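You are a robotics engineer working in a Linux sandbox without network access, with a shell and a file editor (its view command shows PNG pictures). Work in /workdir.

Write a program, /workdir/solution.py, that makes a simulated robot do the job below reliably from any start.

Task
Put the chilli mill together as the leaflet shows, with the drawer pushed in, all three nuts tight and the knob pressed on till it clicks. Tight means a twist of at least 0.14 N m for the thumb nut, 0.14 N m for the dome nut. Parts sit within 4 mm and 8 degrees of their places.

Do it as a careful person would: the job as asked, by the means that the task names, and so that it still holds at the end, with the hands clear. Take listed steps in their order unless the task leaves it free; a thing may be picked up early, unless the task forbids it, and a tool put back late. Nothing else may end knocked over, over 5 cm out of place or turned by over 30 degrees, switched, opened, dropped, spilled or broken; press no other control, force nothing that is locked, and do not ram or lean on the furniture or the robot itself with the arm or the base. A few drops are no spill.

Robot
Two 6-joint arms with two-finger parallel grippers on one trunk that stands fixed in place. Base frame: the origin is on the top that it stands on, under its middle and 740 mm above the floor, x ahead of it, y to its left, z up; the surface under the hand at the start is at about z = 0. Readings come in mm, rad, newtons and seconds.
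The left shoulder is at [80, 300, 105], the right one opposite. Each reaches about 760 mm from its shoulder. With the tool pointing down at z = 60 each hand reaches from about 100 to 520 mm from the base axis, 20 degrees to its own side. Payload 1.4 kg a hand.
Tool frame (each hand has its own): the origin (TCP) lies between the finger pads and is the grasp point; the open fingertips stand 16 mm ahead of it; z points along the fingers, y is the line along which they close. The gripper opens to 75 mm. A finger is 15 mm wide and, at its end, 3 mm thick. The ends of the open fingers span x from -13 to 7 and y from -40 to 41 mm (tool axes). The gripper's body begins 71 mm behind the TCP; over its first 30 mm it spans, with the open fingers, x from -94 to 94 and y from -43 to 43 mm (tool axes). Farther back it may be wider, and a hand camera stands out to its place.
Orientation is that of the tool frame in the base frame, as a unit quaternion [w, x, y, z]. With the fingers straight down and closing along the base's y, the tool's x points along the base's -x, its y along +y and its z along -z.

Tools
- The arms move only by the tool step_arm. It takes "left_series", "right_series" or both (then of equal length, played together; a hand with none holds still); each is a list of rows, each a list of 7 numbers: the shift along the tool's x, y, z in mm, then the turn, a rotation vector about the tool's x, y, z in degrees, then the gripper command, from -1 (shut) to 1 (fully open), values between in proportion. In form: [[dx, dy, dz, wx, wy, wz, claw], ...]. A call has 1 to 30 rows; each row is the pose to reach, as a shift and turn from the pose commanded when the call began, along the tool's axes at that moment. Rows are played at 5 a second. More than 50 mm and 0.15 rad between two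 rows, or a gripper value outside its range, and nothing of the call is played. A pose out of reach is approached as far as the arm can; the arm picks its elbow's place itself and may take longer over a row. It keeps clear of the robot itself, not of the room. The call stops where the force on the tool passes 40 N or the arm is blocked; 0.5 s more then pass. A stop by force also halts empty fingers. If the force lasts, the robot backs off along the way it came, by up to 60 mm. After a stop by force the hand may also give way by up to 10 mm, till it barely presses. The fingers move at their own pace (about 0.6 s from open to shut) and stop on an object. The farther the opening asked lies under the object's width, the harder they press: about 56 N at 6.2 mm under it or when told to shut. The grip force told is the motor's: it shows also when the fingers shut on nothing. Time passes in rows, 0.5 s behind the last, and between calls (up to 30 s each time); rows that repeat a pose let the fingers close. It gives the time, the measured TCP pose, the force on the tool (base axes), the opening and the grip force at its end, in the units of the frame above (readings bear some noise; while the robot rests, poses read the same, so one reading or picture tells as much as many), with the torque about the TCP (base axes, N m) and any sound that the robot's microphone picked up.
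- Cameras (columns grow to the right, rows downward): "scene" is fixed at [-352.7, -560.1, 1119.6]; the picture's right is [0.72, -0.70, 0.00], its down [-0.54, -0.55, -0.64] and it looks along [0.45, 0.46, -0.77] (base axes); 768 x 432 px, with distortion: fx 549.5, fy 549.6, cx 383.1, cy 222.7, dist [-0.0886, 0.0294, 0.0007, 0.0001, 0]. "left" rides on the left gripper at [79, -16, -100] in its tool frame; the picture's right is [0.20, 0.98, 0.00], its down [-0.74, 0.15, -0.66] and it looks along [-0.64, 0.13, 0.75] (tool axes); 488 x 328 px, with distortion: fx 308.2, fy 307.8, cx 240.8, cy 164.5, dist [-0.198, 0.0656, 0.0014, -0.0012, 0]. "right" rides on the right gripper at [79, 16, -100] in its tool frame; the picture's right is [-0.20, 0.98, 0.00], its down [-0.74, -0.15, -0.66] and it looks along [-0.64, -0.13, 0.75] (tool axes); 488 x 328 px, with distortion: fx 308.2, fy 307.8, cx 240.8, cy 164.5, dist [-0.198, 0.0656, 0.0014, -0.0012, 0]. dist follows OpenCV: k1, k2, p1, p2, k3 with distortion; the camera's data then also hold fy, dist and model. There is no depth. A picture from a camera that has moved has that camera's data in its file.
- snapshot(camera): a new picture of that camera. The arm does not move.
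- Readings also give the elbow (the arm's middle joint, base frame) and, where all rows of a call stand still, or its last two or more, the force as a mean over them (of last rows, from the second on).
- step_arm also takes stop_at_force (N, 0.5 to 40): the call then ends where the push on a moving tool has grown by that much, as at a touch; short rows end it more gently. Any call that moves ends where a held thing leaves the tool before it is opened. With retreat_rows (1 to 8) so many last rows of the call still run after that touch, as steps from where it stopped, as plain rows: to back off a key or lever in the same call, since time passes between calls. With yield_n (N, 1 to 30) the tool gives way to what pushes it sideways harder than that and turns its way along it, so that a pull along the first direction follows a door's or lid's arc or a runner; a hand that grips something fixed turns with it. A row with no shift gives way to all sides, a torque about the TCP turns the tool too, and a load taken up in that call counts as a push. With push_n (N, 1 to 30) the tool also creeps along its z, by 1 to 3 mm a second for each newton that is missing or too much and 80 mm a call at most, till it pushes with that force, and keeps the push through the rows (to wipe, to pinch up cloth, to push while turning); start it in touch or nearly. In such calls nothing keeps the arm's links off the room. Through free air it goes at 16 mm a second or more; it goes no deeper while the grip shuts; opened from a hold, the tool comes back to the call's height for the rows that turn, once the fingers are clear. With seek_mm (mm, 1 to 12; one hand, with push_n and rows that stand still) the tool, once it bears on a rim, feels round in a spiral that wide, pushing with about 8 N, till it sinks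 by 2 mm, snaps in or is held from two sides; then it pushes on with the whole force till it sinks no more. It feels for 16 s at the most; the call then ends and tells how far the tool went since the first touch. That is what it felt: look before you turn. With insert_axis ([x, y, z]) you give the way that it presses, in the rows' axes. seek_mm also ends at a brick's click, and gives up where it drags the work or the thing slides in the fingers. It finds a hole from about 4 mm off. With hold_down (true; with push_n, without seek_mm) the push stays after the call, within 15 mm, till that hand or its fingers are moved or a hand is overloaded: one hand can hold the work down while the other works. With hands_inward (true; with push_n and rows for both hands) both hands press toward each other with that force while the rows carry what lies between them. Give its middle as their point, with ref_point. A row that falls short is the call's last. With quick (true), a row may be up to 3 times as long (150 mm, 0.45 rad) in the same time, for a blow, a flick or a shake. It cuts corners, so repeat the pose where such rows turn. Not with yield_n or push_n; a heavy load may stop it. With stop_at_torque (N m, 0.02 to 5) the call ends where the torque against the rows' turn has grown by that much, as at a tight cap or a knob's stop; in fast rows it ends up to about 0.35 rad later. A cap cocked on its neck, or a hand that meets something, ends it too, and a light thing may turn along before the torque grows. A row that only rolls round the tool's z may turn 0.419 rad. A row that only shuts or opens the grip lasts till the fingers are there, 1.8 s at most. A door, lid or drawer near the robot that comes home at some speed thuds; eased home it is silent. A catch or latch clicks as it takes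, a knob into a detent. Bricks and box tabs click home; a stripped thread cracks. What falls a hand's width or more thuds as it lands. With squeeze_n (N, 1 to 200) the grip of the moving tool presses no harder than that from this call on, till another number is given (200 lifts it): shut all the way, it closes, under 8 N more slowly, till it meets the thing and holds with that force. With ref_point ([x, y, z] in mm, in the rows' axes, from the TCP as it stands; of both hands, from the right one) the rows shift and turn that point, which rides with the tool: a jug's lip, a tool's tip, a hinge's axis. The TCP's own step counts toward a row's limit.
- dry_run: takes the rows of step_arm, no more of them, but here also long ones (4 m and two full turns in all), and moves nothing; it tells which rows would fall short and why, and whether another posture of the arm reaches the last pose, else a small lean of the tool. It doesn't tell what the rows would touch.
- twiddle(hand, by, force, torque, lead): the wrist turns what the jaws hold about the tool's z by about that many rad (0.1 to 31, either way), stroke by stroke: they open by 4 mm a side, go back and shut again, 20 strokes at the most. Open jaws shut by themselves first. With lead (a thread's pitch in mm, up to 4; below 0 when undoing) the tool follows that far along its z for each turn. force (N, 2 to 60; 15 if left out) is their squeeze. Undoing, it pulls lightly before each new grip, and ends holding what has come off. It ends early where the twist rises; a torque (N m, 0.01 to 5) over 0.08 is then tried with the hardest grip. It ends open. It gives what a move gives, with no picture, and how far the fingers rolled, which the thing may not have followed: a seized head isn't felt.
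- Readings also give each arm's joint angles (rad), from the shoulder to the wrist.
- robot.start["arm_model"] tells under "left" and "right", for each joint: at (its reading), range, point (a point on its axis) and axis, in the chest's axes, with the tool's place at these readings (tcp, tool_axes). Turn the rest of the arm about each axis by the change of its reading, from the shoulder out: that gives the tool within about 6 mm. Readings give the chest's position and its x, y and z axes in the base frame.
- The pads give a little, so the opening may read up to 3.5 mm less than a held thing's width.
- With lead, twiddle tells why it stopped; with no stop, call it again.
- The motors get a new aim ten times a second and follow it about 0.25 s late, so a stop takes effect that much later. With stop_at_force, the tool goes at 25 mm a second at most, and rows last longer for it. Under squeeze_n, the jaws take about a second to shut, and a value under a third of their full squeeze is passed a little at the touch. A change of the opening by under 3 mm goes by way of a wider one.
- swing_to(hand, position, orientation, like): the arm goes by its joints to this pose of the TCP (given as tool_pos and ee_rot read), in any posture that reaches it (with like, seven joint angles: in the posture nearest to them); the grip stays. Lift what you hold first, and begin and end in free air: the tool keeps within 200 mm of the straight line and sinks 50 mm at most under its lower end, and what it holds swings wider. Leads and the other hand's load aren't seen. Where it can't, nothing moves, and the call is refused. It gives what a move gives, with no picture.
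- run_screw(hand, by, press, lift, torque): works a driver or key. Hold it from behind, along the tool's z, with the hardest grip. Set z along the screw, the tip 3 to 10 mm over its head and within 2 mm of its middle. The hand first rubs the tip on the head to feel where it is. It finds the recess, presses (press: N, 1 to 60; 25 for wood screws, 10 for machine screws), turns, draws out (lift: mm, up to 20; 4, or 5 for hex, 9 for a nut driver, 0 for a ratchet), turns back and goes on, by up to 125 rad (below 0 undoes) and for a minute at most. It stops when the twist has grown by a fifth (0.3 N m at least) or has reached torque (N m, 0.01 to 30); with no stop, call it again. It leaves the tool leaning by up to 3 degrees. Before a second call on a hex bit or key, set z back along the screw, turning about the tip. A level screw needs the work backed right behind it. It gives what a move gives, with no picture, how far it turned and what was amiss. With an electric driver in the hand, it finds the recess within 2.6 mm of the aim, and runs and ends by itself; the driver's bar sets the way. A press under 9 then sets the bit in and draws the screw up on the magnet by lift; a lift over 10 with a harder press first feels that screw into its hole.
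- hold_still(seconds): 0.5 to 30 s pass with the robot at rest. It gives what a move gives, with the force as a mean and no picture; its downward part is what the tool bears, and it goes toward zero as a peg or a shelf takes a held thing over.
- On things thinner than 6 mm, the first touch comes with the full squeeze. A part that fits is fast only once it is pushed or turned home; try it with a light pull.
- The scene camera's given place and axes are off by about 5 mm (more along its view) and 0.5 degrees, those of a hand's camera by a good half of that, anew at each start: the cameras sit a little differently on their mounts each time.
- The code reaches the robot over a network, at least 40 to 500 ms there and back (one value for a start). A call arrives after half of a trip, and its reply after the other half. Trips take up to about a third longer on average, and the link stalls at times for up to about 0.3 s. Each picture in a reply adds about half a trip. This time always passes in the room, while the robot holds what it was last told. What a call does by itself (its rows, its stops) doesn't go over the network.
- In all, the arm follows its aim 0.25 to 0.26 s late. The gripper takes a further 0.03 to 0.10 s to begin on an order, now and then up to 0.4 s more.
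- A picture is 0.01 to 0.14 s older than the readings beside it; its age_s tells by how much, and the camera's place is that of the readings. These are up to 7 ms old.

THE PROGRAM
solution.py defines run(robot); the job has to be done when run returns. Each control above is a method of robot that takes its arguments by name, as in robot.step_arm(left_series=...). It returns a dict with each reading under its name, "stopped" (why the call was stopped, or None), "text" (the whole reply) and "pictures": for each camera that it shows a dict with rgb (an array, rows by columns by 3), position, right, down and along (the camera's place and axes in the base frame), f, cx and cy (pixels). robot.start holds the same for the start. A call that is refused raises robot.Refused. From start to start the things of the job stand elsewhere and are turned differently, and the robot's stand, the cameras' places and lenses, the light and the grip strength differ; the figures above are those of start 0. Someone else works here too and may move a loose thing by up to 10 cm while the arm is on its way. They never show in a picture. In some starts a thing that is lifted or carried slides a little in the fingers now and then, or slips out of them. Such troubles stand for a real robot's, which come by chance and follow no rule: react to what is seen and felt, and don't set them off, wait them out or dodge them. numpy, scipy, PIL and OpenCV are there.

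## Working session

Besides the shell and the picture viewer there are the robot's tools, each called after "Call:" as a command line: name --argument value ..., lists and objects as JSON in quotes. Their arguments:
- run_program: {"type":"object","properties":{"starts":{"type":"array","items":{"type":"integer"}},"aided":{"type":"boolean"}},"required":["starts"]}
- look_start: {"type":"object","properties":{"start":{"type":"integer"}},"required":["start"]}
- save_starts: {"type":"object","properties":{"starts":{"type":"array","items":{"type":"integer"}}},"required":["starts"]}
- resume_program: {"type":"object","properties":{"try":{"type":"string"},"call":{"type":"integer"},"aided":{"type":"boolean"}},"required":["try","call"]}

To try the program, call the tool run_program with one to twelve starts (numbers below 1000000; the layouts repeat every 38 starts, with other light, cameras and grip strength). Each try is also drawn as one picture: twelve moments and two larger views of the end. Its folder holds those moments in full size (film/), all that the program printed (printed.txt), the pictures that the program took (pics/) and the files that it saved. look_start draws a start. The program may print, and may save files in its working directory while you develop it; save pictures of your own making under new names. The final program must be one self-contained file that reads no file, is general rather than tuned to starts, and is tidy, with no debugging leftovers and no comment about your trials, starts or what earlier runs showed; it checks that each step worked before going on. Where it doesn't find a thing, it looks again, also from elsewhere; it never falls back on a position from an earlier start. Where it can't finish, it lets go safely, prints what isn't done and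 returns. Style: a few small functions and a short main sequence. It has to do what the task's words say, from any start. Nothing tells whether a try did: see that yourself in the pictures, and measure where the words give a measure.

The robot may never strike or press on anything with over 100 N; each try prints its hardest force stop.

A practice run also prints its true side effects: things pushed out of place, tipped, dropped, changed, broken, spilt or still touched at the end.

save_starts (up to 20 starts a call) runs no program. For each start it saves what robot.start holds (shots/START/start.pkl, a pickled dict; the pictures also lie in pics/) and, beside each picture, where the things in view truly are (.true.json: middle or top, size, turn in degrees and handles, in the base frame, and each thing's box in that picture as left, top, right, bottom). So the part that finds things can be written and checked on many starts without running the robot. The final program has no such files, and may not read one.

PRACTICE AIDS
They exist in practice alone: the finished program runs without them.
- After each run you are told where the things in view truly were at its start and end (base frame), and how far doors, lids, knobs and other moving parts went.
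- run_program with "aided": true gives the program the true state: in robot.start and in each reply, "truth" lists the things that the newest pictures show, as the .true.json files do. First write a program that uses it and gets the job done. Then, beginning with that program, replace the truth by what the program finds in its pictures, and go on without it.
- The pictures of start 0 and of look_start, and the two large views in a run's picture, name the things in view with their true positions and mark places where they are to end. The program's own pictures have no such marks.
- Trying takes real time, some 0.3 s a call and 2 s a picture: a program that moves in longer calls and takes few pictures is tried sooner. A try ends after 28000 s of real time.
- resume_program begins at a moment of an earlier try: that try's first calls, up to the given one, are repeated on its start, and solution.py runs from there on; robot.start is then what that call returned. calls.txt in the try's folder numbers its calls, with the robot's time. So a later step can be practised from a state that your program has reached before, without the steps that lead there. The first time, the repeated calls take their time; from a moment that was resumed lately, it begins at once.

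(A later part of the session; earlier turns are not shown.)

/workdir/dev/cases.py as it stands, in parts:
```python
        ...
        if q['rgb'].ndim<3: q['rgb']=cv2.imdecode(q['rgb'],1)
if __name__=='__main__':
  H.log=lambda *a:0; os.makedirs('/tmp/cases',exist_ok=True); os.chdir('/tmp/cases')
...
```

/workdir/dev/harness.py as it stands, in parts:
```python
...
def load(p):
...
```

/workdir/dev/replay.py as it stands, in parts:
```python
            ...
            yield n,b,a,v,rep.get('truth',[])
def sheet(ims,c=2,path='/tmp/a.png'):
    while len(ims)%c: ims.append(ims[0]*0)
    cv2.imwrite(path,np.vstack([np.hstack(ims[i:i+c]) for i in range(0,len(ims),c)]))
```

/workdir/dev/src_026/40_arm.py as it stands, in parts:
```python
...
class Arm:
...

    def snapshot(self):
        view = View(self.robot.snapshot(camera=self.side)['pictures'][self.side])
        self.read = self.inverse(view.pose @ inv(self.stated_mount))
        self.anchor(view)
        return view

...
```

Call:
run_program --starts '[190,191,192,193,194,195,196,197,198,199,200,201]'

```text
start 190: the program ran to its end; ended at 1472 s after 857 calls; force stops 0; side effects: none; picture: runs/026_start190/film.png
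truly, at the start (base frame, mm): mill drawer middle [288.0, 407.0, 28.0], turned 72.0 degrees; burr spindle middle [395.0, 155.0, 71.0], turned -90.0 degrees; burr ring middle [433.0, 8.0, 19.0], turned -172.0 degrees; mill hopper middle [467.0, -236.0, 39.0], turned -85.0 degrees; hopper lid middle [252.0, 163.0, 21.0], turned -11.0 degrees; spacer ring middle [467.0, 199.0, 16.0], turned 64.0 degrees; mill crank middle [299.0, -344.0, 23.0], turned -109.0 degrees; thumb nut middle [162.0, -82.0, 12.0], turned 90.0 degrees; thumb nut middle [360.0, -186.0, 18.0], turned 168.0 degrees; dome nut middle [154.0, -230.0, 10.0], turned 119.0 degrees; crank knob middle [157.0, -141.0, 18.0], turned -127.0 degrees; oblong dish middle [270.0, -500.0, 6.0], turned 180.0 degrees; leaflet middle [610.0, 92.0, 133.0], turned -90.0 degrees; mill case middle [310.0, 10.0, 59.0], turned -90.0 degrees; white prep board middle [335.0, 10.0, 5.0], turned -90.0 degrees; red drumette middle [270.0, -562.0, 18.0], turned 176.0 degrees
truly, at the end (base frame, mm): mill drawer middle [291.0, 10.0, 53.0], turned -90.0 degrees; mill hopper middle [316.0, 10.0, 119.0], turned -90.0 degrees; hopper lid middle [316.0, 9.0, 153.0], turned 1.0 degrees; spacer ring middle [316.0, 9.0, 169.0], turned 73.0 degrees; mill crank middle [317.0, -29.0, 188.0], turned -89.0 degrees; thumb nut middle [315.0, -56.0, 102.0], turned -150.0 degrees; thumb nut middle [315.0, 76.0, 102.0], turned -46.0 degrees; dome nut middle [316.0, 9.0, 197.0], turned 78.0 degrees; crank knob middle [317.0, -69.0, 199.0], turned -126.0 degrees; brown drumette middle [270.0, -438.0, 18.0], turned -176.0 degrees; yellow drumette middle [270.0, -499.0, 19.0], turned -2.0 degrees; oblong dish middle [270.0, -500.0, 6.0],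 turned 180.0 degrees; red drumette middle [270.0, -562.0, 18.0], turned 176.0 degrees; dip tub middle [310.0, -700.0, 17.0], turned -90.0 degrees
the dome nut has slid in the fingers
the mill is put together

start 191: the program ran to its end; ended at 1419 s after 727 calls; force stops 0; side effects: none; picture: runs/026_start191/film.png
truly, at the start (base frame, mm): mill drawer middle [216.0, 373.0, 31.0], turned -84.0 degrees; burr spindle middle [345.0, 155.0, 71.0], turned -90.0 degrees; burr ring middle [140.0, 146.0, 19.0], turned -64.0 degrees; mill hopper middle [101.0, -108.0, 35.0], turned -72.0 degrees; hopper lid middle [302.0, 239.0, 21.0], turned -77.0 degrees; spacer ring middle [69.0, 48.0, 6.0], turned -85.0 degrees; mill crank middle [364.0, -329.0, 23.0], turned -61.0 degrees; thumb nut middle [392.0, 59.0, 18.0], turned 173.0 degrees; thumb nut middle [302.0, -379.0, 11.0], turned 130.0 degrees; dome nut middle [415.0, -129.0, 20.0], turned 8.0 degrees; crank knob middle [398.0, -78.0, 28.0], turned -127.0 degrees; oblong dish middle [220.0, -500.0, 6.0], turned 180.0 degrees; yellow drumette middle [220.0, -499.0, 19.0], turned -2.0 degrees; mill case middle [260.0, 10.0, 59.0], turned -90.0 degrees; leaflet middle [564.0, 10.0, 133.0], turned -91.0 degrees; white prep board middle [285.0, 10.0, 5.0], turned -90.0 degrees
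truly, at the end (base frame, mm): mill drawer middle [240.0, 11.0, 53.0], turned -90.0 degrees; mill hopper middle [265.0, 9.0, 119.0], turned -91.0 degrees; hopper lid middle [266.0, 9.0, 153.0], turned -60.0 degrees; spacer ring middle [266.0, 9.0, 169.0], turned -15.0 degrees; mill crank middle [265.0, -30.0, 188.0], turned -91.0 degrees; thumb nut middle [265.0, 76.0, 102.0], turned 27.0 degrees; thumb nut middle [265.0, -56.0, 102.0], turned 124.0 degrees; dome nut middle [266.0, 8.0, 197.0], turned 174.0 degrees; crank knob middle [264.0, -70.0, 198.0], turned -133.0 degrees; brown drumette middle [220.0, -438.0, 18.0], turned -176.0 degrees; yellow drumette middle [220.0, -499.0, 19.0], turned -2.0 degrees; oblong dish middle [220.0, -500.0, 6.0], turned 180.0 degrees; red drumette middle [220.0, -562.0, 18.0], turned 176.0 degrees; dip tub middle [260.0, -700.0, 17.0], turned -90.0 degrees
no grip on the dome nut leads to its place
the mill is put together

start 192: the program ran to its end; ended at 1745 s after 1015 calls; force stops 0; side effects: none; picture: runs/026_start192/film.png
truly, at the start (base frame, mm): mill drawer middle [251.0, 361.0, 31.0], turned 146.0 degrees; burr spindle middle [395.0, 155.0, 71.0], turned -90.0 degrees; burr ring middle [476.0, -4.0, 19.0], turned -162.0 degrees; mill hopper middle [402.0, -289.0, 39.0], turned -103.0 degrees; hopper lid middle [433.0, 277.0, 21.0], turned -7.0 degrees; spacer ring middle [170.0, 251.0, 14.0], turned -100.0 degrees; mill crank middle [294.0, -123.0, 23.0], turned 18.0 degrees; thumb nut middle [203.0, 56.0, 18.0], turned -167.0 degrees; thumb nut middle [491.0, -154.0, 18.0], turned 8.0 degrees; dome nut middle [208.0, -303.0, 20.0], turned -158.0 degrees; crank knob middle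 [297.0, -207.0, 28.0], turned 51.0 degrees; yellow drumette middle [270.0, -499.0, 19.0], turned -2.0 degrees; oblong dish middle [270.0, -500.0, 6.0], turned 180.0 degrees; mill case middle [310.0, 10.0, 59.0], turned -90.0 degrees; white prep board middle [335.0, 10.0, 5.0], turned -90.0 degrees; red drumette middle [270.0, -562.0, 18.0], turned 176.0 degrees
truly, at the end (base frame, mm): mill drawer middle [291.0, 11.0, 53.0], turned -90.0 degrees; mill hopper middle [316.0, 11.0, 119.0], turned -90.0 degrees; hopper lid middle [316.0, 9.0, 153.0], turned 0.0 degrees; spacer ring middle [316.0, 9.0, 169.0], turned 105.0 degrees; mill crank middle [316.0, -29.0, 188.0], turned -89.0 degrees; thumb nut middle [316.0, -56.0, 102.0], turned 32.0 degrees; thumb nut middle [316.0, 76.0, 102.0], turned -113.0 degrees; dome nut middle [316.0, 9.0, 197.0], turned -27.0 degrees; crank knob middle [317.0, -69.0, 199.0], turned 55.0 degrees; brown drumette middle [270.0, -438.0, 18.0], turned -176.0 degrees; yellow drumette middle [270.0, -499.0, 19.0], turned -2.0 degrees; oblong dish middle [270.0, -500.0, 6.0], turned 180.0 degrees; red drumette middle [270.0, -562.0, 18.0], turned 176.0 degrees; dip tub middle [310.0, -700.0, 17.0], turned -90.0 degrees
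the thumb nut is not in the fingers
the right arm does not get to its place
there is no free way for the right arm
the mill is put together

start 193: the program ran to its end; ended at 1439 s after 770 calls; force stops 0; side effects: none; picture: runs/026_start193/film.png
truly, at the start (base frame, mm): mill drawer middle [356.0, 293.0, 31.0], turned -19.0 degrees; burr spindle middle [395.0, 155.0, 71.0], turned -90.0 degrees; burr ring middle [426.0, 21.0, 19.0], turned 124.0 degrees; mill hopper middle [413.0, -183.0, 39.0], turned -13.0 degrees; hopper lid middle [136.0, 112.0, 11.0], turned 91.0 degrees; spacer ring middle [445.0, 148.0, 16.0], turned 170.0 degrees; mill crank middle [240.0, -268.0, 23.0], turned -57.0 degrees; thumb nut middle [188.0, 11.0, 18.0], turned 27.0 degrees; thumb nut middle [438.0, -76.0, 18.0], turned 5.0 degrees; dome nut middle [142.0, -85.0, 10.0], turned 4.0 degrees; crank knob middle [402.0, -328.0, 28.0], turned -103.0 degrees; yellow drumette middle [270.0, -499.0, 19.0], turned -2.0 degrees; oblong dish middle [270.0, -500.0, 6.0], turned 180.0 degrees; mill case middle [310.0, 10.0, 59.0], turned -90.0 degrees; white prep board middle [335.0, 10.0, 5.0], turned -90.0 degrees; red drumette middle [270.0, -562.0, 18.0], turned 176.0 degrees
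truly, at the end (base frame, mm): mill drawer middle [290.0, 11.0, 53.0], turned -90.0 degrees; mill hopper middle [316.0, 11.0, 119.0], turned -90.0 degrees; hopper lid middle [316.0, 10.0, 153.0], turned 89.0 degrees; spacer ring middle [316.0, 10.0, 169.0], turned 176.0 degrees; mill crank middle [316.0, -27.0, 188.0], turned -90.0 degrees; thumb nut middle [316.0, 77.0, 102.0], turned -164.0 degrees; thumb nut middle [315.0, -55.0, 102.0], turned -139.0 degrees; dome nut middle [316.0, 11.0, 197.0], turned 178.0 degrees; crank knob middle [316.0, -67.0, 199.0], turned -103.0 degrees; brown drumette middle [270.0, -438.0, 18.0], turned -176.0 degrees; yellow drumette middle [270.0, -499.0, 19.0], turned -2.0 degrees; oblong dish middle [270.0, -500.0, 6.0], turned 180.0 degrees; red drumette middle [270.0, -562.0, 18.0], turned 176.0 degrees; dip tub middle [310.0, -700.0, 17.0], turned -90.0 degrees
the mill is put together

start 194: the program ran to its end; ended at 2740 s after 1156 calls; force stops 0; side effects: none; picture: runs/026_start194/film.png
truly, at the start (base frame, mm): mill drawer middle [210.0, 434.0, 31.0], turned 62.0 degrees; burr spindle middle [395.0, 255.0, 71.0], turned -90.0 degrees; burr ring middle [125.0, 119.0, 9.0], turned 165.0 degrees; mill hopper middle [415.0, -95.0, 39.0], turned -56.0 degrees; hopper lid middle [450.0, 184.0, 21.0], turned -116.0 degrees; spacer ring middle [128.0, 227.0, 6.0], turned 56.0 degrees; mill crank middle [137.0, -180.0, 13.0], turned 114.0 degrees; thumb nut middle [269.0, -40.0, 18.0], turned 104.0 degrees; thumb nut middle [195.0, 94.0, 18.0], turned -23.0 degrees; dome nut middle [125.0, -10.0, 10.0], turned -137.0 degrees; crank knob middle [209.0, -214.0, 28.0], turned -61.0 degrees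; mill case middle [310.0, 110.0, 59.0], turned -90.0 degrees; yellow drumette middle [270.0, -399.0, 19.0], turned -2.0 degrees; oblong dish middle [270.0, -400.0, 6.0], turned 180.0 degrees; white prep board middle [335.0, 110.0, 5.0], turned -90.0 degrees; red drumette middle [270.0, -462.0, 18.0], turned 176.0 degrees
truly, at the end (base frame, mm): mill drawer middle [290.0, 111.0, 53.0], turned -90.0 degrees; burr spindle middle [315.0, 111.0, 137.0], turned -149.0 degrees; mill hopper middle [315.0, 111.0, 119.0], turned -89.0 degrees; hopper lid middle [316.0, 111.0, 153.0], turned -167.0 degrees; spacer ring middle [316.0, 111.0, 169.0], turned -4.0 degrees; mill crank middle [316.0, 72.0, 185.0], turned -89.0 degrees; thumb nut middle [315.0, 176.0, 102.0], turned -163.0 degrees; thumb nut middle [315.0, 44.0, 102.0], turned -98.0 degrees; dome nut middle [125.0, -10.0, 10.0], turned -137.0 degrees; crank knob middle [209.0, -214.0, 28.0], turned -61.0 degrees; yellow drumette middle [270.0, -399.0, 19.0], turned -2.0 degrees; red drumette middle [270.0, -462.0, 18.0], turned 176.0 degrees; brown drumette middle [270.0, -338.0, 18.0], turned -176.0 degrees; oblong dish middle [270.0, -400.0, 6.0], turned 180.0 degrees; dip tub middle [310.0, -600.0, 17.0], turned -90.0 degrees; mill case middle [310.0, 110.0, 59.0], turned -90.0 degrees
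the left arm was stopped on its way
the hand does not get to the crank
no grip on the crank leads to its place
no grip on the dome nut leads to its place
no grip on the dome nut leads to its place
no grip on the dome nut leads to its place
no grip on the dome nut leads to its place
no grip on the dome nut leads to its place
no grip on the dome nut leads to its place
the dome nut is not found
the dome nut is not found
not done: dome nut, knob

start 195: the program ran to its end; ended at 1458 s after 786 calls; force stops 1, the hardest at 40 N; side effects: none; picture: runs/026_start195/film.png
truly, at the start (base frame, mm): mill drawer middle [420.0, 200.0, 31.0], turned 0.0 degrees; burr spindle middle [395.0, 105.0, 71.0], turned -90.0 degrees; burr ring middle [149.0, -70.0, 9.0], turned 70.0 degrees; mill hopper middle [424.0, -325.0, 39.0], turned 36.0 degrees; hopper lid middle [434.0, -98.0, 21.0], turned 69.0 degrees; spacer ring middle [169.0, 152.0, 13.0], turned -47.0 degrees; mill crank middle [130.0, 11.0, 13.0], turned -143.0 degrees; thumb nut middle [260.0, -282.0, 18.0], turned -60.0 degrees; thumb nut middle [299.0, -430.0, 10.0], turned 30.0 degrees; dome nut middle [150.0, -222.0, 10.0], turned -125.0 degrees; crank knob middle [163.0, -147.0, 18.0], turned 65.0 degrees; mill case middle [310.0, -40.0, 59.0], turned -90.0 degrees; white prep board middle [335.0, -40.0, 5.0], turned -90.0 degrees; yellow drumette middle [270.0, -549.0, 19.0], turned -2.0 degrees; oblong dish middle [270.0, -550.0, 6.0], turned 180.0 degrees; leaflet middle [615.0, -40.0, 133.0], turned -90.0 degrees
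truly, at the end (base frame, mm): mill drawer middle [290.0, -40.0, 53.0], turned -90.0 degrees; mill hopper middle [316.0, -41.0, 119.0], turned 90.0 degrees; hopper lid middle [316.0, -41.0, 153.0], turned 69.0 degrees; spacer ring middle [316.0, -41.0, 169.0], turned -145.0 degrees; mill crank middle [315.0, -79.0, 188.0], turned -91.0 degrees; thumb nut middle [315.0, 26.0, 102.0], turned 165.0 degrees; thumb nut middle [315.0, -106.0, 102.0], turned 46.0 degrees; dome nut middle [316.0, -41.0, 197.0], turned 124.0 degrees; crank knob middle [315.0, -119.0, 199.0], turned 65.0 degrees; brown drumette middle [270.0, -488.0, 18.0], turned -176.0 degrees; yellow drumette middle [270.0, -549.0, 19.0], turned -2.0 degrees; oblong dish middle [270.0, -550.0, 6.0], turned 180.0 degrees; red drumette middle [270.0, -612.0, 18.0], turned 176.0 degrees; dip tub middle [310.0, -750.0, 17.0], turned -90.0 degrees; mill case middle [310.0, -40.0, 59.0], turned -90.0 degrees
the left arm was stopped on its way
the spindle has slid in the fingers
no grip on the crank leads to its place
the left arm does not get to its place
the mill is put together

start 196: the program ran to its end; ended at 1613 s after 882 calls; force stops 0; side effects: none; picture: runs/026_start196/film.png
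truly, at the start (base frame, mm): mill drawer middle [224.0, 374.0, 31.0], turned -101.0 degrees; burr spindle middle [395.0, 205.0, 71.0], turned -90.0 degrees; burr ring middle [211.0, -72.0, 19.0], turned -168.0 degrees; mill hopper middle [342.0, -140.0, 39.0], turned 178.0 degrees; hopper lid middle [458.0, 162.0, 21.0], turned -96.0 degrees; spacer ring middle [302.0, 274.0, 16.0], turned 115.0 degrees; mill crank middle [246.0, -301.0, 23.0], turned 45.0 degrees; thumb nut middle [146.0, 47.0, 8.0], turned 13.0 degrees; thumb nut middle [480.0, -130.0, 18.0], turned 100.0 degrees; dome nut middle [268.0, -214.0, 20.0], turned -111.0 degrees; crank knob middle [152.0, -82.0, 18.0], turned -84.0 degrees; yellow drumette middle [270.0, -449.0, 19.0], turned -2.0 degrees; oblong dish middle [270.0, -450.0, 6.0], turned 180.0 degrees; mill case middle [310.0, 60.0, 59.0], turned -90.0 degrees; white prep board middle [335.0, 60.0, 5.0], turned -90.0 degrees; leaflet middle [615.0, 78.0, 133.0], turned -89.0 degrees
truly, at the end (base frame, mm): mill drawer middle [290.0, 61.0, 53.0], turned -90.0 degrees; mill hopper middle [316.0, 60.0, 119.0], turned -90.0 degrees; hopper lid middle [316.0, 59.0, 153.0], turned -91.0 degrees; spacer ring middle [316.0, 59.0, 169.0], turned 114.0 degrees; mill crank middle [316.0, 22.0, 188.0], turned -90.0 degrees; thumb nut middle [316.0, 126.0, 102.0], turned -123.0 degrees; thumb nut middle [316.0, -6.0, 102.0], turned -25.0 degrees; dome nut middle [316.0, 60.0, 197.0], turned 65.0 degrees; crank knob middle [317.0, -18.0, 199.0], turned 161.0 degrees; brown drumette middle [270.0, -388.0, 18.0], turned -176.0 degrees; yellow drumette middle [270.0, -449.0, 19.0], turned -2.0 degrees; oblong dish middle [270.0, -450.0,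 6.0], turned 180.0 degrees; red drumette middle [270.0, -512.0, 18.0], turned 176.0 degrees; dip tub middle [310.0, -650.0, 17.0], turned -90.0 degrees; mill case middle [311.0, 60.0, 59.0], turned -90.0 degrees; white prep board middle [335.0, 60.0, 5.0], turned -90.0 degrees
the mill is put together

start 197: the program ran to its end; ended at 1327 s after 790 calls; force stops 0; side effects: none; picture: runs/026_start197/film.png
truly, at the start (base frame, mm): mill drawer middle [188.0, 354.0, 31.0], turned -141.0 degrees; burr spindle middle [395.0, 155.0, 71.0], turned -90.0 degrees; burr ring middle [164.0, -52.0, 16.0], turned -122.0 degrees; mill hopper middle [400.0, -282.0, 39.0], turned 30.0 degrees; hopper lid middle [182.0, 161.0, 21.0], turned 162.0 degrees; spacer ring middle [144.0, 22.0, 6.0], turned -82.0 degrees; mill crank middle [144.0, -168.0, 19.0], turned 165.0 degrees; thumb nut middle [214.0, -304.0, 18.0], turned 11.0 degrees; thumb nut middle [124.0, -242.0, 8.0], turned -88.0 degrees; dome nut middle [422.0, -178.0, 20.0], turned 5.0 degrees; crank knob middle [482.0, -131.0, 28.0], turned -141.0 degrees; brown drumette middle [270.0, -438.0, 18.0], turned -176.0 degrees; oblong dish middle [270.0, -500.0, 6.0], turned 180.0 degrees; mill case middle [310.0, 10.0, 59.0], turned -90.0 degrees; white prep board middle [335.0, 10.0, 5.0], turned -90.0 degrees; leaflet middle [615.0, 10.0, 133.0], turned -90.0 degrees
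truly, at the end (base frame, mm): mill drawer middle [291.0, 11.0, 53.0], turned -90.0 degrees; mill hopper middle [316.0, 10.0, 119.0], turned 90.0 degrees; hopper lid middle [316.0, 9.0, 153.0], turned -150.0 degrees; spacer ring middle [316.0, 8.0, 169.0], turned -7.0 degrees; mill crank middle [317.0, -31.0, 187.0], turned -89.0 degrees; thumb nut middle [316.0, 76.0, 102.0], turned -137.0 degrees; thumb nut middle [316.0, -56.0, 102.0], turned 55.0 degrees; dome nut middle [316.0, 7.0, 197.0], turned 173.0 degrees; crank knob middle [318.0, -71.0, 197.0], turned -131.0 degrees; brown drumette middle [270.0, -438.0, 18.0], turned -176.0 degrees; yellow drumette middle [270.0, -499.0, 19.0], turned -2.0 degrees; oblong dish middle [270.0, -500.0, 6.0], turned 180.0 degrees; red drumette middle [270.0, -562.0, 18.0], turned 176.0 degrees; dip tub middle [310.0, -700.0, 17.0], turned -90.0 degrees
the mill is put together

start 198: the program ran to its end; ended at 1498 s after 806 calls; force stops 0; side effects: none; picture: runs/026_start198/film.png
truly, at the start (base frame, mm): mill drawer middle [277.0, 405.0, 29.0], turned -69.0 degrees; burr spindle middle [395.0, 155.0, 71.0], turned -90.0 degrees; burr ring middle [290.0, -151.0, 19.0], turned 107.0 degrees; mill hopper middle [357.0, -278.0, 39.0], turned 171.0 degrees; hopper lid middle [462.0, 181.0, 21.0], turned -112.0 degrees; spacer ring middle [430.0, 66.0, 16.0], turned 12.0 degrees; mill crank middle [137.0, 127.0, 19.0], turned 163.0 degrees; thumb nut middle [181.0, 7.0, 18.0], turned 87.0 degrees; thumb nut middle [145.0, -119.0, 8.0], turned -154.0 degrees; dome nut middle [177.0, -286.0, 20.0], turned 175.0 degrees; crank knob middle [236.0, -367.0, 28.0], turned 46.0 degrees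; yellow drumette middle [270.0, -499.0, 19.0], turned -2.0 degrees; oblong dish middle [270.0, -500.0, 6.0], turned 180.0 degrees; mill case middle [310.0, 10.0, 59.0], turned -90.0 degrees; white prep board middle [335.0, 10.0, 5.0], turned -90.0 degrees; red drumette middle [270.0, -562.0, 18.0], turned 176.0 degrees
truly, at the end (base frame, mm): mill drawer middle [290.0, 10.0, 53.0], turned -90.0 degrees; mill hopper middle [315.0, 11.0, 119.0], turned -90.0 degrees; hopper lid middle [316.0, 11.0, 153.0], turned -120.0 degrees; spacer ring middle [316.0, 10.0, 169.0], turned 25.0 degrees; mill crank middle [315.0, -28.0, 188.0], turned -91.0 degrees; thumb nut middle [315.0, -56.0, 102.0], turned -53.0 degrees; thumb nut middle [315.0, 76.0, 102.0], turned 61.0 degrees; dome nut middle [316.0, 10.0, 197.0], turned -18.0 degrees; crank knob middle [314.0, -68.0, 199.0], turned 40.0 degrees; brown drumette middle [270.0, -438.0, 18.0], turned -176.0 degrees; yellow drumette middle [270.0, -499.0, 19.0], turned -2.0 degrees; oblong dish middle [270.0, -500.0, 6.0], turned 180.0 degrees; red drumette middle [270.0, -562.0, 18.0], turned 176.0 degrees; dip tub middle [310.0, -700.0, 17.0], turned -90.0 degrees
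the right arm does not get to its place
the mill is put together

start 199: the program ran to its end; ended at 3433 s after 1363 calls; force stops 1, the hardest at 58 N; side effects: none; picture: runs/026_start199/film.png
truly, at the start (base frame, mm): mill drawer middle [396.0, 268.0, 31.0], turned 5.0 degrees; burr spindle middle [395.0, 155.0, 71.0], turned -90.0 degrees; burr ring middle [159.0, 241.0, 15.0], turned 129.0 degrees; mill hopper middle [433.0, -300.0, 39.0], turned -2.0 degrees; hopper lid middle [454.0, -19.0, 21.0], turned -153.0 degrees; spacer ring middle [323.0, 246.0, 16.0], turned -171.0 degrees; mill crank middle [331.0, -171.0, 23.0], turned -101.0 degrees; thumb nut middle [159.0, -194.0, 8.0], turned -110.0 degrees; thumb nut middle [217.0, -313.0, 18.0], turned 108.0 degrees; dome nut middle [130.0, -45.0, 10.0], turned 29.0 degrees; crank knob middle [430.0, -149.0, 28.0], turned -64.0 degrees; yellow drumette middle [270.0, -499.0, 19.0], turned -2.0 degrees; oblong dish middle [270.0, -500.0, 6.0], turned 180.0 degrees; mill case middle [310.0, 10.0, 59.0], turned -90.0 degrees; white prep board middle [335.0, 10.0, 5.0], turned -90.0 degrees; red drumette middle [270.0, -562.0, 18.0], turned 176.0 degrees
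truly, at the end (base frame, mm): mill drawer middle [291.0, 10.0, 53.0], turned -90.0 degrees; mill hopper middle [315.0, 9.0, 119.0], turned 90.0 degrees; hopper lid middle [316.0, 9.0, 153.0], turned -163.0 degrees; spacer ring middle [315.0, 9.0, 169.0], turned 152.0 degrees; mill crank middle [317.0, -29.0, 185.0], turned -88.0 degrees; thumb nut middle [315.0, -57.0, 102.0], turned 40.0 degrees; thumb nut middle [315.0, 75.0, 102.0], turned 36.0 degrees; dome nut middle [130.0, -45.0, 10.0], turned 29.0 degrees; crank knob middle [430.0, -149.0, 28.0], turned -64.0 degrees; brown drumette middle [270.0, -438.0, 18.0], turned -176.0 degrees; yellow drumette middle [270.0, -499.0, 19.0], turned -2.0 degrees; oblong dish middle [270.0, -500.0, 6.0], turned 180.0 degrees; red drumette middle [270.0, -562.0, 18.0], turned 176.0 degrees; mill case middle [310.0, 9.0, 59.0], turned -90.0 degrees; white prep board middle [335.0, 10.0, 5.0], turned -90.0 degrees; dip tub middle [310.0, -700.0, 17.0], turned -90.0 degrees
the spindle does not go down
the left arm was stopped on its way
the dome nut is not found
the left arm does not get to its place
no grip on the dome nut leads to its place
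the fingers do not close on the dome nut
no grip on the dome nut leads to its place
no grip on the dome nut leads to its place
the dome nut is not found
no grip on the dome nut leads to its place
not done: dome nut, knob

start 200: the program ran to its end; ended at 1415 s after 672 calls; force stops 0; side effects: none; picture: runs/026_start200/film.png
truly, at the start (base frame, mm): mill drawer middle [243.0, 469.0, 31.0], turned 123.0 degrees; burr spindle middle [395.0, 255.0, 71.0], turned -90.0 degrees; burr ring middle [177.0, 215.0, 19.0], turned 143.0 degrees; mill hopper middle [185.0, -144.0, 39.0], turned -142.0 degrees; hopper lid middle [403.0, 367.0, 21.0], turned 37.0 degrees; spacer ring middle [344.0, 283.0, 16.0], turned 29.0 degrees; mill crank middle [441.0, 101.0, 23.0], turned -55.0 degrees; thumb nut middle [476.0, -141.0, 18.0], turned 143.0 degrees; thumb nut middle [469.0, -28.0, 18.0], turned -2.0 degrees; dome nut middle [126.0, 117.0, 10.0], turned -47.0 degrees; crank knob middle [284.0, -269.0, 28.0], turned 143.0 degrees; brown drumette middle [270.0, -338.0, 18.0], turned -176.0 degrees; mill case middle [310.0, 110.0, 59.0], turned -90.0 degrees; yellow drumette middle [270.0, -399.0, 19.0], turned -2.0 degrees; oblong dish middle [270.0, -400.0, 6.0], turned 180.0 degrees; white prep board middle [335.0, 110.0, 5.0], turned -90.0 degrees
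truly, at the end (base frame, mm): mill drawer middle [151.0, -148.0, 50.0], turned -143.0 degrees; burr spindle middle [161.0, -168.0, 135.0], turned 160.0 degrees; burr ring middle [164.0, -168.0, 89.0], turned 127.0 degrees; mill hopper middle [162.0, -169.0, 117.0], turned -143.0 degrees; hopper lid middle [403.0, 367.0, 21.0], turned 37.0 degrees; spacer ring middle [344.0, 283.0, 16.0], turned 29.0 degrees; mill crank middle [440.0, 100.0, 23.0], turned -55.0 degrees; thumb nut middle [216.0, -129.0, 105.0], turned -48.0 degrees; thumb nut middle [511.0, -99.0, 12.0], turned -145.0 degrees; dome nut middle [126.0, 117.0, 10.0], turned -47.0 degrees; crank knob middle [284.0, -269.0, 28.0], turned 143.0 degrees; yellow drumette middle [270.0, -399.0, 19.0], turned -2.0 degrees; red drumette middle [270.0, -462.0, 18.0], turned 176.0 degrees; brown drumette middle [270.0, -338.0, 18.0], turned -176.0 degrees; oblong dish middle [270.0, -400.0, 6.0], turned 180.0 degrees; dip tub middle [310.0, -600.0, 17.0], turned -90.0 degrees
the left arm was stopped on its way
the thumb nut is not in the fingers
the thumb nut is not found
the thumb nut is not in the fingers
no grip on the thumb nut leads to its place
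no grip on the thumb nut leads to its place
no grip on the thumb nut leads to its place
no grip on the thumb nut leads to its place
no grip on the thumb nut leads to its place
not done: thumb nut, lid, spacer ring, crank, dome nut, knob

start 201: the program ran to its end; ended at 1348 s after 801 calls; force stops 0; side effects: none; picture: runs/026_start201/film.png
truly, at the start (base frame, mm): mill drawer middle [290.0, 188.0, 31.0], turned 162.0 degrees; burr spindle middle [395.0, 155.0, 71.0], turned -90.0 degrees; burr ring middle [149.0, 147.0, 9.0], turned -19.0 degrees; mill hopper middle [431.0, -209.0, 39.0], turned -102.0 degrees; hopper lid middle [421.0, 250.0, 21.0], turned 50.0 degrees; spacer ring middle [109.0, 65.0, 6.0], turned 60.0 degrees; mill crank middle [218.0, -193.0, 23.0], turned -145.0 degrees; thumb nut middle [165.0, -297.0, 11.0], turned -176.0 degrees; thumb nut middle [205.0, -81.0, 18.0], turned 89.0 degrees; dome nut middle [490.0, -43.0, 20.0], turned 109.0 degrees; crank knob middle [123.0, -219.0, 18.0], turned -76.0 degrees; oblong dish middle [270.0, -500.0, 6.0], turned 180.0 degrees; mill case middle [310.0, 10.0, 59.0], turned -90.0 degrees; white prep board middle [335.0, 10.0, 5.0], turned -90.0 degrees; red drumette middle [270.0, -562.0, 18.0], turned 176.0 degrees; leaflet middle [618.0, -7.0, 133.0], turned -90.0 degrees
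truly, at the end (base frame, mm): mill drawer middle [290.0, 11.0, 53.0], turned -90.0 degrees; mill hopper middle [315.0, 10.0, 119.0], turned -90.0 degrees; hopper lid middle [316.0, 8.0, 153.0], turned 60.0 degrees; spacer ring middle [316.0, 8.0, 169.0], turned 67.0 degrees; mill crank middle [314.0, -30.0, 188.0], turned -92.0 degrees; thumb nut middle [315.0, -56.0, 102.0], turned -106.0 degrees; thumb nut middle [315.0, 76.0, 102.0], turned -154.0 degrees; dome nut middle [315.0, 8.0, 197.0], turned -117.0 degrees; crank knob middle [313.0, -70.0, 198.0], turned -22.0 degrees; brown drumette middle [270.0, -438.0, 18.0], turned -176.0 degrees; yellow drumette middle [270.0, -499.0, 19.0], turned -2.0 degrees; oblong dish middle [270.0, -500.0, 6.0], turned 180.0 degrees; red drumette middle [270.0, -562.0, 18.0], turned 176.0 degrees; dip tub middle [310.0, -700.0, 17.0], turned -90.0 degrees
the mill is put together
```

```bash
cd /workdir/runs; ls 026_start200; ls 026_start200/film; cat 026_start200/printed.txt; ls 026_start200/pics | wc -l; cmp /workdir/solution.py /workdir/dev/mill.py && echo same
```

```text
calls.txt
film
film.png
pics
printed.txt
solution.py
00_0s.png
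01_70s.png
02_111s.png
03_159s.png
04_224s.png
05_327s.png
06_464s.png
07_651s.png
08_903s.png
09_1058s.png
10_1240s.png
11_1415s.png
the left arm was stopped on its way
the thumb nut is not in the fingers
the thumb nut is not found
the thumb nut is not in the fingers
no grip on the thumb nut leads to its place
no grip on the thumb nut leads to its place
no grip on the thumb nut leads to its place
no grip on the thumb nut leads to its place
no grip on the thumb nut leads to its place
not done: thumb nut, lid, spacer ring, crank, dome nut, knob
432
same
```

View /workdir/runs/026_start200/film.png

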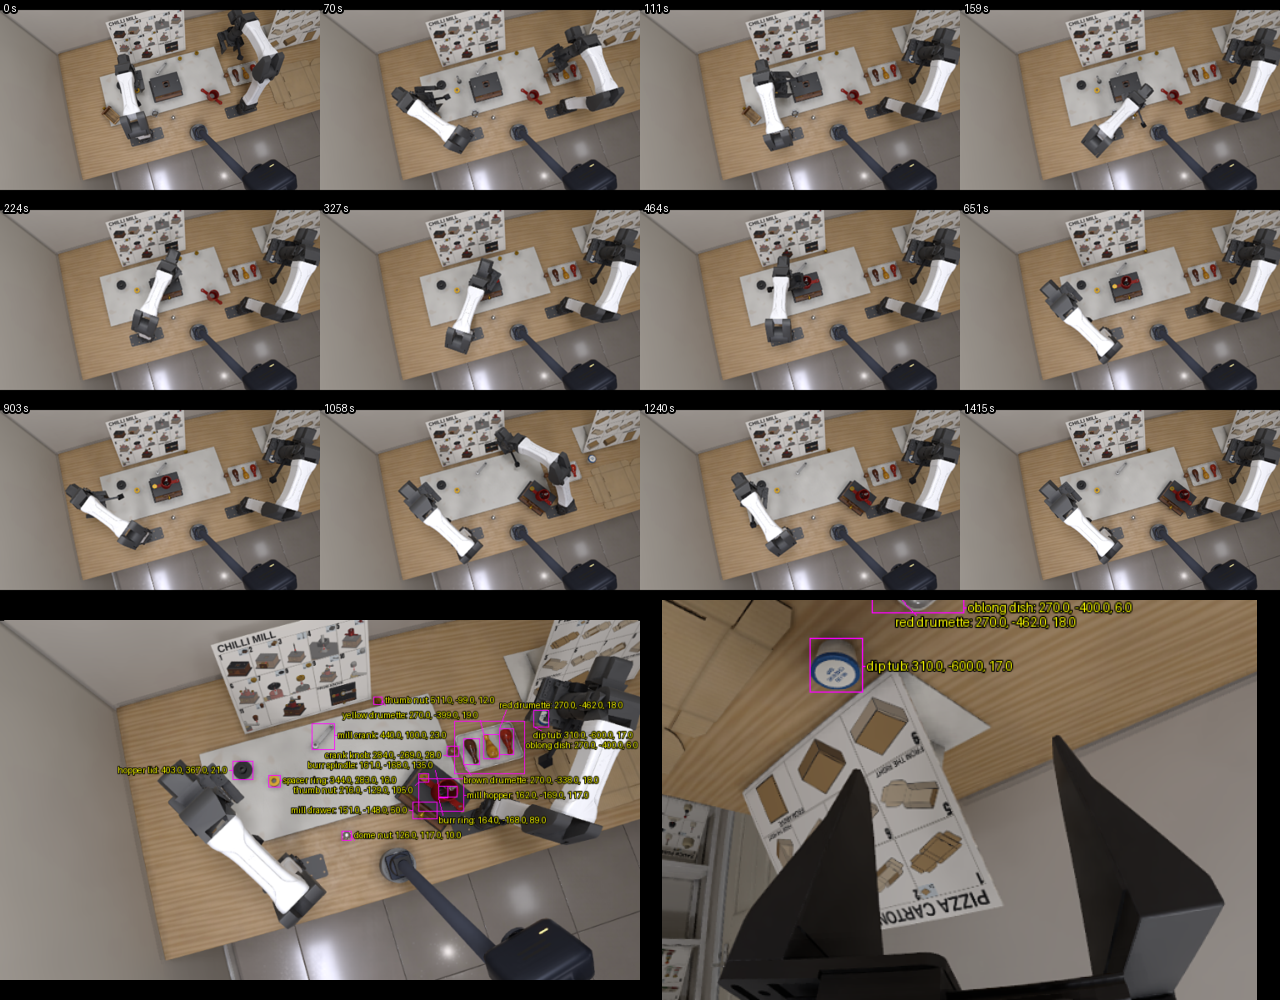

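```bash
cd /workdir/runs/026_start200; ls pics | head -12; cat pics/$(ls pics | grep json | tail -1); echo; awk '{printf "%s:%s:%s ", $1,$2,substr($4,1,4)}' calls.txt | fold -w 220 | tail -45
```

```text
000_left.json
000_left.png
000_right.json
000_right.png
000_scene.json
000_scene.png
008_scene.json
008_scene.png
012_left.json
012_left.png
016_right.json
016_right.png
{"position": [419.8, -228.6, 121.3], "right": [-0.7358, 0.668, 0.1114], "down": [0.3233, 0.2019, 0.9245], "along": [0.5951, 0.7162, -0.3645], "f": 308.2, "cx": 240.8, "cy": 164.5, "fy": 307.8, "dist": [-0.198, 0.0656, 0.0014, -0.0012, 0], "model": "radial", "age_s": 0.106}
:76.8:step 20:76.8:snap 21:83.6:step 22:85.9:step 23:85.9:snap 24:89.3:step 25:89.4:snap 26:92.8:step 27:92.9:snap 28:97.7:step 29:97.7:snap 30:102.0:step 31:102.1:snap 32:104.7:step 33:104.8:snap 34:108.7:step 35:111.2:
step 36:111.3:snap 37:113.9:dry_ 38:114.0:dry_ 39:117.1:step 40:117.2:snap 41:119.2:step 42:120.2:step 43:121.1:step 44:122.1:step 45:122.2:snap 46:124.0:step 47:125.6:step 48:125.7:snap 49:129.7:step 50:129.8:snap 51:13
1.4:step 52:132.3:step 53:133.3:step 54:133.4:snap 55:135.6:step 56:136.5:step 57:138.0:step 58:138.1:snap 59:138.5:dry_ 60:138.6:dry_ 61:138.7:dry_ 62:138.8:dry_ 63:138.9:dry_ 64:140.4:step 65:147.0:step 66:147.1:snap 6
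7:149.2:step 68:149.3:snap 69:151.1:step 70:152.7:step 71:152.8:snap 72:158.7:step 73:158.7:snap 74:160.5:step 75:161.5:step 76:161.6:snap 77:168.4:step 78:169.3:step 79:169.4:snap 80:170.6:step 81:172.0:step 82:172.1:sn
ap 83:173.5:step 84:177.9:step 85:178.0:snap 86:179.3:step 87:180.3:step 88:181.3:step 89:182.3:step 90:186.5:step 91:187.9:step 92:188.9:step 93:191.0:step 94:191.1:snap 95:192.1:dry_ 96:192.2:dry_ 97:192.4:dry_ 98:192.
6:dry_ 99:193.6:step 100:198.3:step 101:198.3:snap 102:200.3:step 103:201.2:step 104:202.2:step 105:202.3:snap 106:203.5:step 107:205.1:step 108:205.2:snap 109:208.4:step 110:208.6:snap 111:209.9:step 112:210.8:step 113:
210.9:snap 114:212.1:step 115:213.1:step 116:214.0:step 117:215.0:step 118:216.0:step 119:217.0:step 120:217.1:snap 121:224.0:step 122:225.6:step 123:225.7:snap 124:226.8:step 125:228.2:step 126:228.3:snap 127:232.6:dry_
 128:232.7:dry_ 129:232.8:dry_ 130:232.9:dry_ 131:233.9:step 132:240.4:step 133:240.5:snap 134:242.6:step 135:243.7:step 136:244.7:step 137:244.8:snap 138:246.1:step 139:247.6:step 140:247.7:snap 141:251.5:step 142:251.6
:snap 143:252.8:step 144:253.7:step 145:254.7:step 146:255.7:step 147:256.7:step 148:257.7:step 149:257.7:snap 150:260.6:step 151:261.6:step 152:262.6:step 153:263.6:step 154:264.6:step 155:265.6:step 156:265.6:snap 157:
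272.5:step 158:273.4:step 159:273.5:snap 160:274.7:step 161:276.1:step 162:276.2:snap 163:277.4:step 164:282.9:step 165:282.9:snap 166:284.0:dry_ 167:284.1:dry_ 168:284.2:dry_ 169:284.4:dry_ 170:288.9:step 171:289.0:snap
 172:291.1:step 173:291.2:snap 174:292.5:step 175:293.5:step 176:294.5:step 177:294.6:snap 178:296.0:step 179:296.9:step 180:297.9:step 181:298.9:step 182:299.9:step 183:300.9:step 184:300.9:snap 185:302.2:step 186:302.3
:snap 187:304.1:step 188:305.7:step 189:305.8:snap 190:309.1:step 191:309.1:snap 192:310.5:step 193:311.5:step 194:312.5:step 195:313.6:step 196:313.6:snap 197:316.2:step 198:317.2:step 199:318.1:step 200:319.1:step 201:
320.1:step 202:320.2:snap 203:327.0:step 204:328.0:step 205:328.0:snap 206:329.2:step 207:330.6:step 208:330.7:snap 209:332.4:dry_ 210:332.5:dry_ 211:332.6:dry_ 212:332.8:dry_ 213:333.8:step 214:336.7:step 215:336.8:snap
 216:338.6:step 217:339.6:step 218:340.5:step 219:341.5:step 220:342.5:step 221:343.5:step 222:343.6:snap 223:345.1:step 224:346.3:step 225:347.3:step 226:348.3:step 227:349.2:step 228:350.2:step 229:351.2:step 230:351.3
:snap 231:352.5:step 232:354.1:step 233:354.1:snap 234:356.6:step 235:357.4:swin 236:358.4:step 237:360.0:step 238:360.8:swin 239:361.8:step 240:365.9:step 241:369.6:step 242:369.6:snap 243:373.4:step 244:373.5:snap 245:
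381.7:step 246:381.8:dry_ 247:381.9:dry_ 248:381.9:dry_ 249:382.0:dry_ 250:383.0:step 251:389.6:step 252:389.6:snap 253:391.4:step 254:392.4:step 255:393.4:step 256:394.4:step 257:394.4:snap 258:395.6:step 259:395.7:snap
 260:396.8:step 261:397.8:step 262:398.8:step 263:400.0:step 264:400.1:snap 265:401.4:step 266:402.4:step 267:403.4:step 268:404.4:step 269:405.3:step 270:406.3:step 271:406.4:snap 272:407.6:step 273:409.1:step 274:409.2
:snap 275:413.8:step 276:413.9:snap 277:415.2:step 278:415.3:snap 279:422.1:step 280:423.1:step 281:423.1:snap 282:424.3:step 283:425.8:step 284:425.9:snap 285:427.5:step 286:430.5:step 287:430.6:snap 288:432.1:step 289:
433.1:step 290:434.1:step 291:438.3:step 292:443.3:step 293:443.4:snap 294:448.5:step 295:453.6:step 296:453.7:snap 297:458.8:step 298:463.8:step 299:463.9:snap 300:469.4:step 301:474.2:step 302:474.2:snap 303:479.2:step
 304:484.0:step 305:484.1:snap 306:489.2:step 307:494.0:step 308:494.1:snap 309:499.2:step 310:504.2:step 311:504.3:snap 312:509.4:step 313:514.5:step 314:514.6:snap 315:519.6:step 316:524.6:step 317:524.7:snap 318:529.9
:step 319:529.9:snap 320:534.9:step 321:535.0:snap 322:540.3:step 323:540.4:snap 324:545.4:step 325:545.4:snap 326:550.4:step 327:550.5:snap 328:551.6:step 329:556.2:step 330:556.3:snap 331:557.5:step 332:558.4:step 333:
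559.4:step 334:560.4:step 335:561.4:step 336:569.2:step 337:570.8:step 338:571.7:step 339:576.3:step 340:576.4:snap 341:577.6:step 342:578.5:step 343:586.4:step 344:587.9:step 345:588.9:step 346:593.5:step 347:593.6:snap
 348:594.8:step 349:595.7:step 350:596.7:step 351:600.8:step 352:601.6:swin 353:602.6:step 354:605.0:step 355:605.1:snap 356:606.2:step 357:607.2:step 358:608.4:step 359:609.2:swin 360:610.2:step 361:611.7:step 362:611.7
:snap 363:613.0:step 364:617.6:step 365:617.6:snap 366:631.0:step 367:631.0:snap 368:635.0:step 369:635.1:snap 370:638.7:step 371:638.8:snap 372:642.1:step 373:642.2:snap 374:645.8:step 375:645.9:snap 376:647.2:swin 377:
648.2:step 378:651.4:step 379:654.1:step 380:654.2:snap 381:657.1:step 382:659.5:step 383:659.6:snap 384:662.1:step 385:665.6:step 386:665.7:snap 387:668.6:step 388:668.7:snap 389:671.7:step 390:674.3:step 391:674.4:snap
 392:677.7:step 393:677.8:snap 394:684.9:step 395:689.3:step 396:689.4:snap 397:692.7:step 398:692.8:snap 399:697.0:step 400:697.1:snap 401:711.4:dry_ 402:711.6:dry_ 403:712.5:step 404:715.0:step 405:715.1:snap 406:721.2
:dry_ 407:721.3:dry_ 408:722.8:step 409:722.9:snap 410:724.7:step 411:725.6:step 412:725.7:snap 413:726.9:step 414:727.0:snap 415:728.1:step 416:729.7:step 417:730.7:step 418:732.1:step 419:733.6:step 420:735.3:step 421:
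735.4:snap 422:750.1:step 423:750.2:snap 424:753.7:step 425:756.0:step 426:756.1:snap 427:760.4:step 428:760.5:snap 429:763.7:step 430:763.8:snap 431:767.3:step 432:769.8:step 433:769.8:snap 434:772.8:step 435:775.3:step
 436:775.4:snap 437:778.1:step 438:778.1:snap 439:781.7:step 440:785.0:step 441:785.1:snap 442:788.0:step 443:788.1:snap 444:791.2:step 445:794.1:step 446:794.2:snap 447:797.2:step 448:797.3:snap 449:806.0:step 450:810.6
:step 451:810.7:snap 452:816.3:step 453:816.4:snap 454:821.8:step 455:826.7:step 456:826.8:snap 457:832.5:step 458:832.5:snap 459:836.3:step 460:836.4:snap 461:841.0:step 462:841.1:snap 463:844.0:step 464:844.1:snap 465:
846.7:step 466:846.8:snap 467:850.0:step 468:856.1:step 469:856.2:snap 470:863.4:step 471:863.5:snap 472:878.1:step 473:878.2:snap 474:880.8:step 475:880.9:snap 476:884.6:step 477:886.9:step 478:887.0:snap 479:890.4:step
 480:890.5:snap 481:894.4:step 482:897.1:step 483:897.2:snap 484:900.1:step 485:903.0:step 486:903.1:snap 487:905.7:step 488:905.8:snap 489:911.0:step 490:911.1:snap 491:914.8:step 492:917.5:step 493:917.6:snap 494:920.3
:step 495:923.0:step 496:923.1:snap 497:928.2:step 498:928.3:snap 499:937.5:step 500:942.0:step 501:942.1:snap 502:947.9:step 503:948.0:snap 504:953.6:step 505:958.0:step 506:958.1:snap 507:962.7:step 508:962.8:snap 509:
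966.2:step 510:966.3:snap 511:972.0:step 512:972.1:snap 513:976.0:step 514:976.1:snap 515:981.1:step 516:987.2:step 517:987.2:snap 518:993.3:step 519:996.3:step 520:996.4:snap 521:1004.1:step 522:1007.0:step 523:1012.4:s
tep 524:1012.5:snap 525:1016.5:step 526:1020.9:step 527:1021.0:snap 528:1024.3:step 529:1024.4:snap 530:1028.5:step 531:1028.5:snap 532:1047.7:dry_ 533:1047.8:dry_ 534:1048.8:step 535:1051.3:step 536:1051.4:snap 537:1053
.2:step 538:1054.2:step 539:1055.2:step 540:1055.3:snap 541:1056.5:step 542:1058.0:step 543:1059.0:step 544:1060.4:step 545:1062.0:step 546:1063.6:step 547:1063.7:snap 548:1066.7:step 549:1066.8:snap 550:1070.0:step 551:
1070.1:snap 552:1077.5:step 553:1077.5:snap 554:1080.6:step 555:1080.7:snap 556:1085.0:step 557:1085.0:snap 558:1091.5:step 559:1091.6:snap 560:1106.8:step 561:1106.9:snap 562:1110.8:step 563:1112.8:step 564:1112.9:snap 
565:1117.3:step 566:1117.4:snap 567:1120.9:step 568:1120.9:snap 569:1124.6:step 570:1127.1:step 571:1127.2:snap 572:1130.1:step 573:1132.8:step 574:1132.9:snap 575:1136.0:step 576:1136.1:snap 577:1139.2:step 578:1143.5:s
tep 579:1143.6:snap 580:1147.1:step 581:1147.2:snap 582:1150.4:step 583:1152.7:step 584:1152.8:snap 585:1158.0:step 586:1158.1:snap 587:1173.3:step 588:1177.7:step 589:1177.8:snap 590:1183.6:step 591:1183.7:snap 592:1186
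.8:step 593:1186.9:snap 594:1191.3:step 595:1191.4:snap 596:1197.9:step 597:1198.0:snap 598:1213.4:step 599:1213.5:snap 600:1217.3:step 601:1219.4:step 602:1219.5:snap 603:1223.9:step 604:1224.0:snap 605:1227.5:step 606:
1227.6:snap 607:1231.4:step 608:1233.9:step 609:1234.0:snap 610:1237.0:step 611:1239.7:step 612:1239.8:snap 613:1243.0:step 614:1243.0:snap 615:1246.4:step 616:1250.7:step 617:1250.8:snap 618:1254.3:step 619:1254.4:snap 
620:1257.3:step 621:1259.5:step 622:1259.6:snap 623:1264.9:step 624:1265.0:snap 625:1280.2:step 626:1284.6:step 627:1284.7:snap 628:1291.1:step 629:1291.2:snap 630:1294.3:step 631:1294.4:snap 632:1298.7:step 633:1298.8:s
nap 634:1305.2:step 635:1305.3:snap 636:1320.8:step 637:1320.9:snap 638:1324.8:step 639:1326.9:step 640:1327.0:snap 641:1331.3:step 642:1331.4:snap 643:1334.9:step 644:1335.0:snap 645:1338.9:step 646:1341.4:step 647:1341
.5:snap 648:1344.5:step 649:1347.2:step 650:1347.3:snap 651:1350.4:step 652:1350.5:snap 653:1353.6:step 654:1357.9:step 655:1358.0:snap 656:1361.5:step 657:1361.5:snap 658:1364.6:step 659:1366.8:step 660:1366.9:snap 661:
1372.1:step 662:1372.2:snap 663:1387.5:step 664:1392.0:step 665:1392.1:snap 666:1398.6:step 667:1398.6:snap 668:1401.7:step 669:1401.8:snap 670:1406.1:step 671:1406.2:snap 672:1414.8:step 
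```

```bash
cd /workdir/dev; cat > pm.py <<'E'
"""pm.py run lo hi : montage of the program's pictures between calls; prints camera places"""
import sys,glob,json,os,cv2,numpy as np
def pics(run):
    d='/workdir/runs/%s_start%s'%tuple(run.split('_'))
    calls=[l.split() for l in open(d+'/calls.txt')]; sn=[(int(c[0]),float(c[1])) for c in calls if c[3]=='snapshot']
    fs=sorted((f for f in glob.glob(d+'/pics/*.png') if not os.path.basename(f).startswith('000')),key=lambda f:int(os.path.basename(f).split('_')[0]))
    assert len(fs)==len(sn),(len(fs),len(sn))
    return [(n,t,f) for (n,t),f in zip(sn,fs)]
if __name__=='__main__':
    run=sys.argv[1]; sel=[]
    for a in sys.argv[2:]:
        lo,hi=(map(int,a.split('-')) if '-' in a else (int(a),)*2); sel+=[p for p in pics(run) if lo<=p[0]<=hi]
    ims=[]
    for n,t,f in sel:
        im=cv2.imread(f); j=json.load(open(f[:-3]+'json')); im=np.uint8(255*(im/255)**.75)
        im=cv2.resize(im[::-1,::-1] if 'scene' not in f else im,(488,328)).copy()
        cv2.putText(im,'%d %.0fs %s %s'%(n,t,f.split('_')[-1][0],np.round(j['position']).astype(int)),(4,16),0,.5,(0,255,255),1); ims.append(im)
    k=3 if len(ims)<=9 else 4
    ims+=[ims[0]*0]*(-len(ims)%k); m=np.vstack([np.hstack(ims[i:i+k]) for i in range(0,len(ims),k)])
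    cv2.imwrite('/tmp/a.png',m if k==3 else cv2.resize(m,None,fx=.8,fy=.8,interpolation=cv2.INTER_AREA))
E
python pm.py 026_200 506-551
```

```text
(no output)
```

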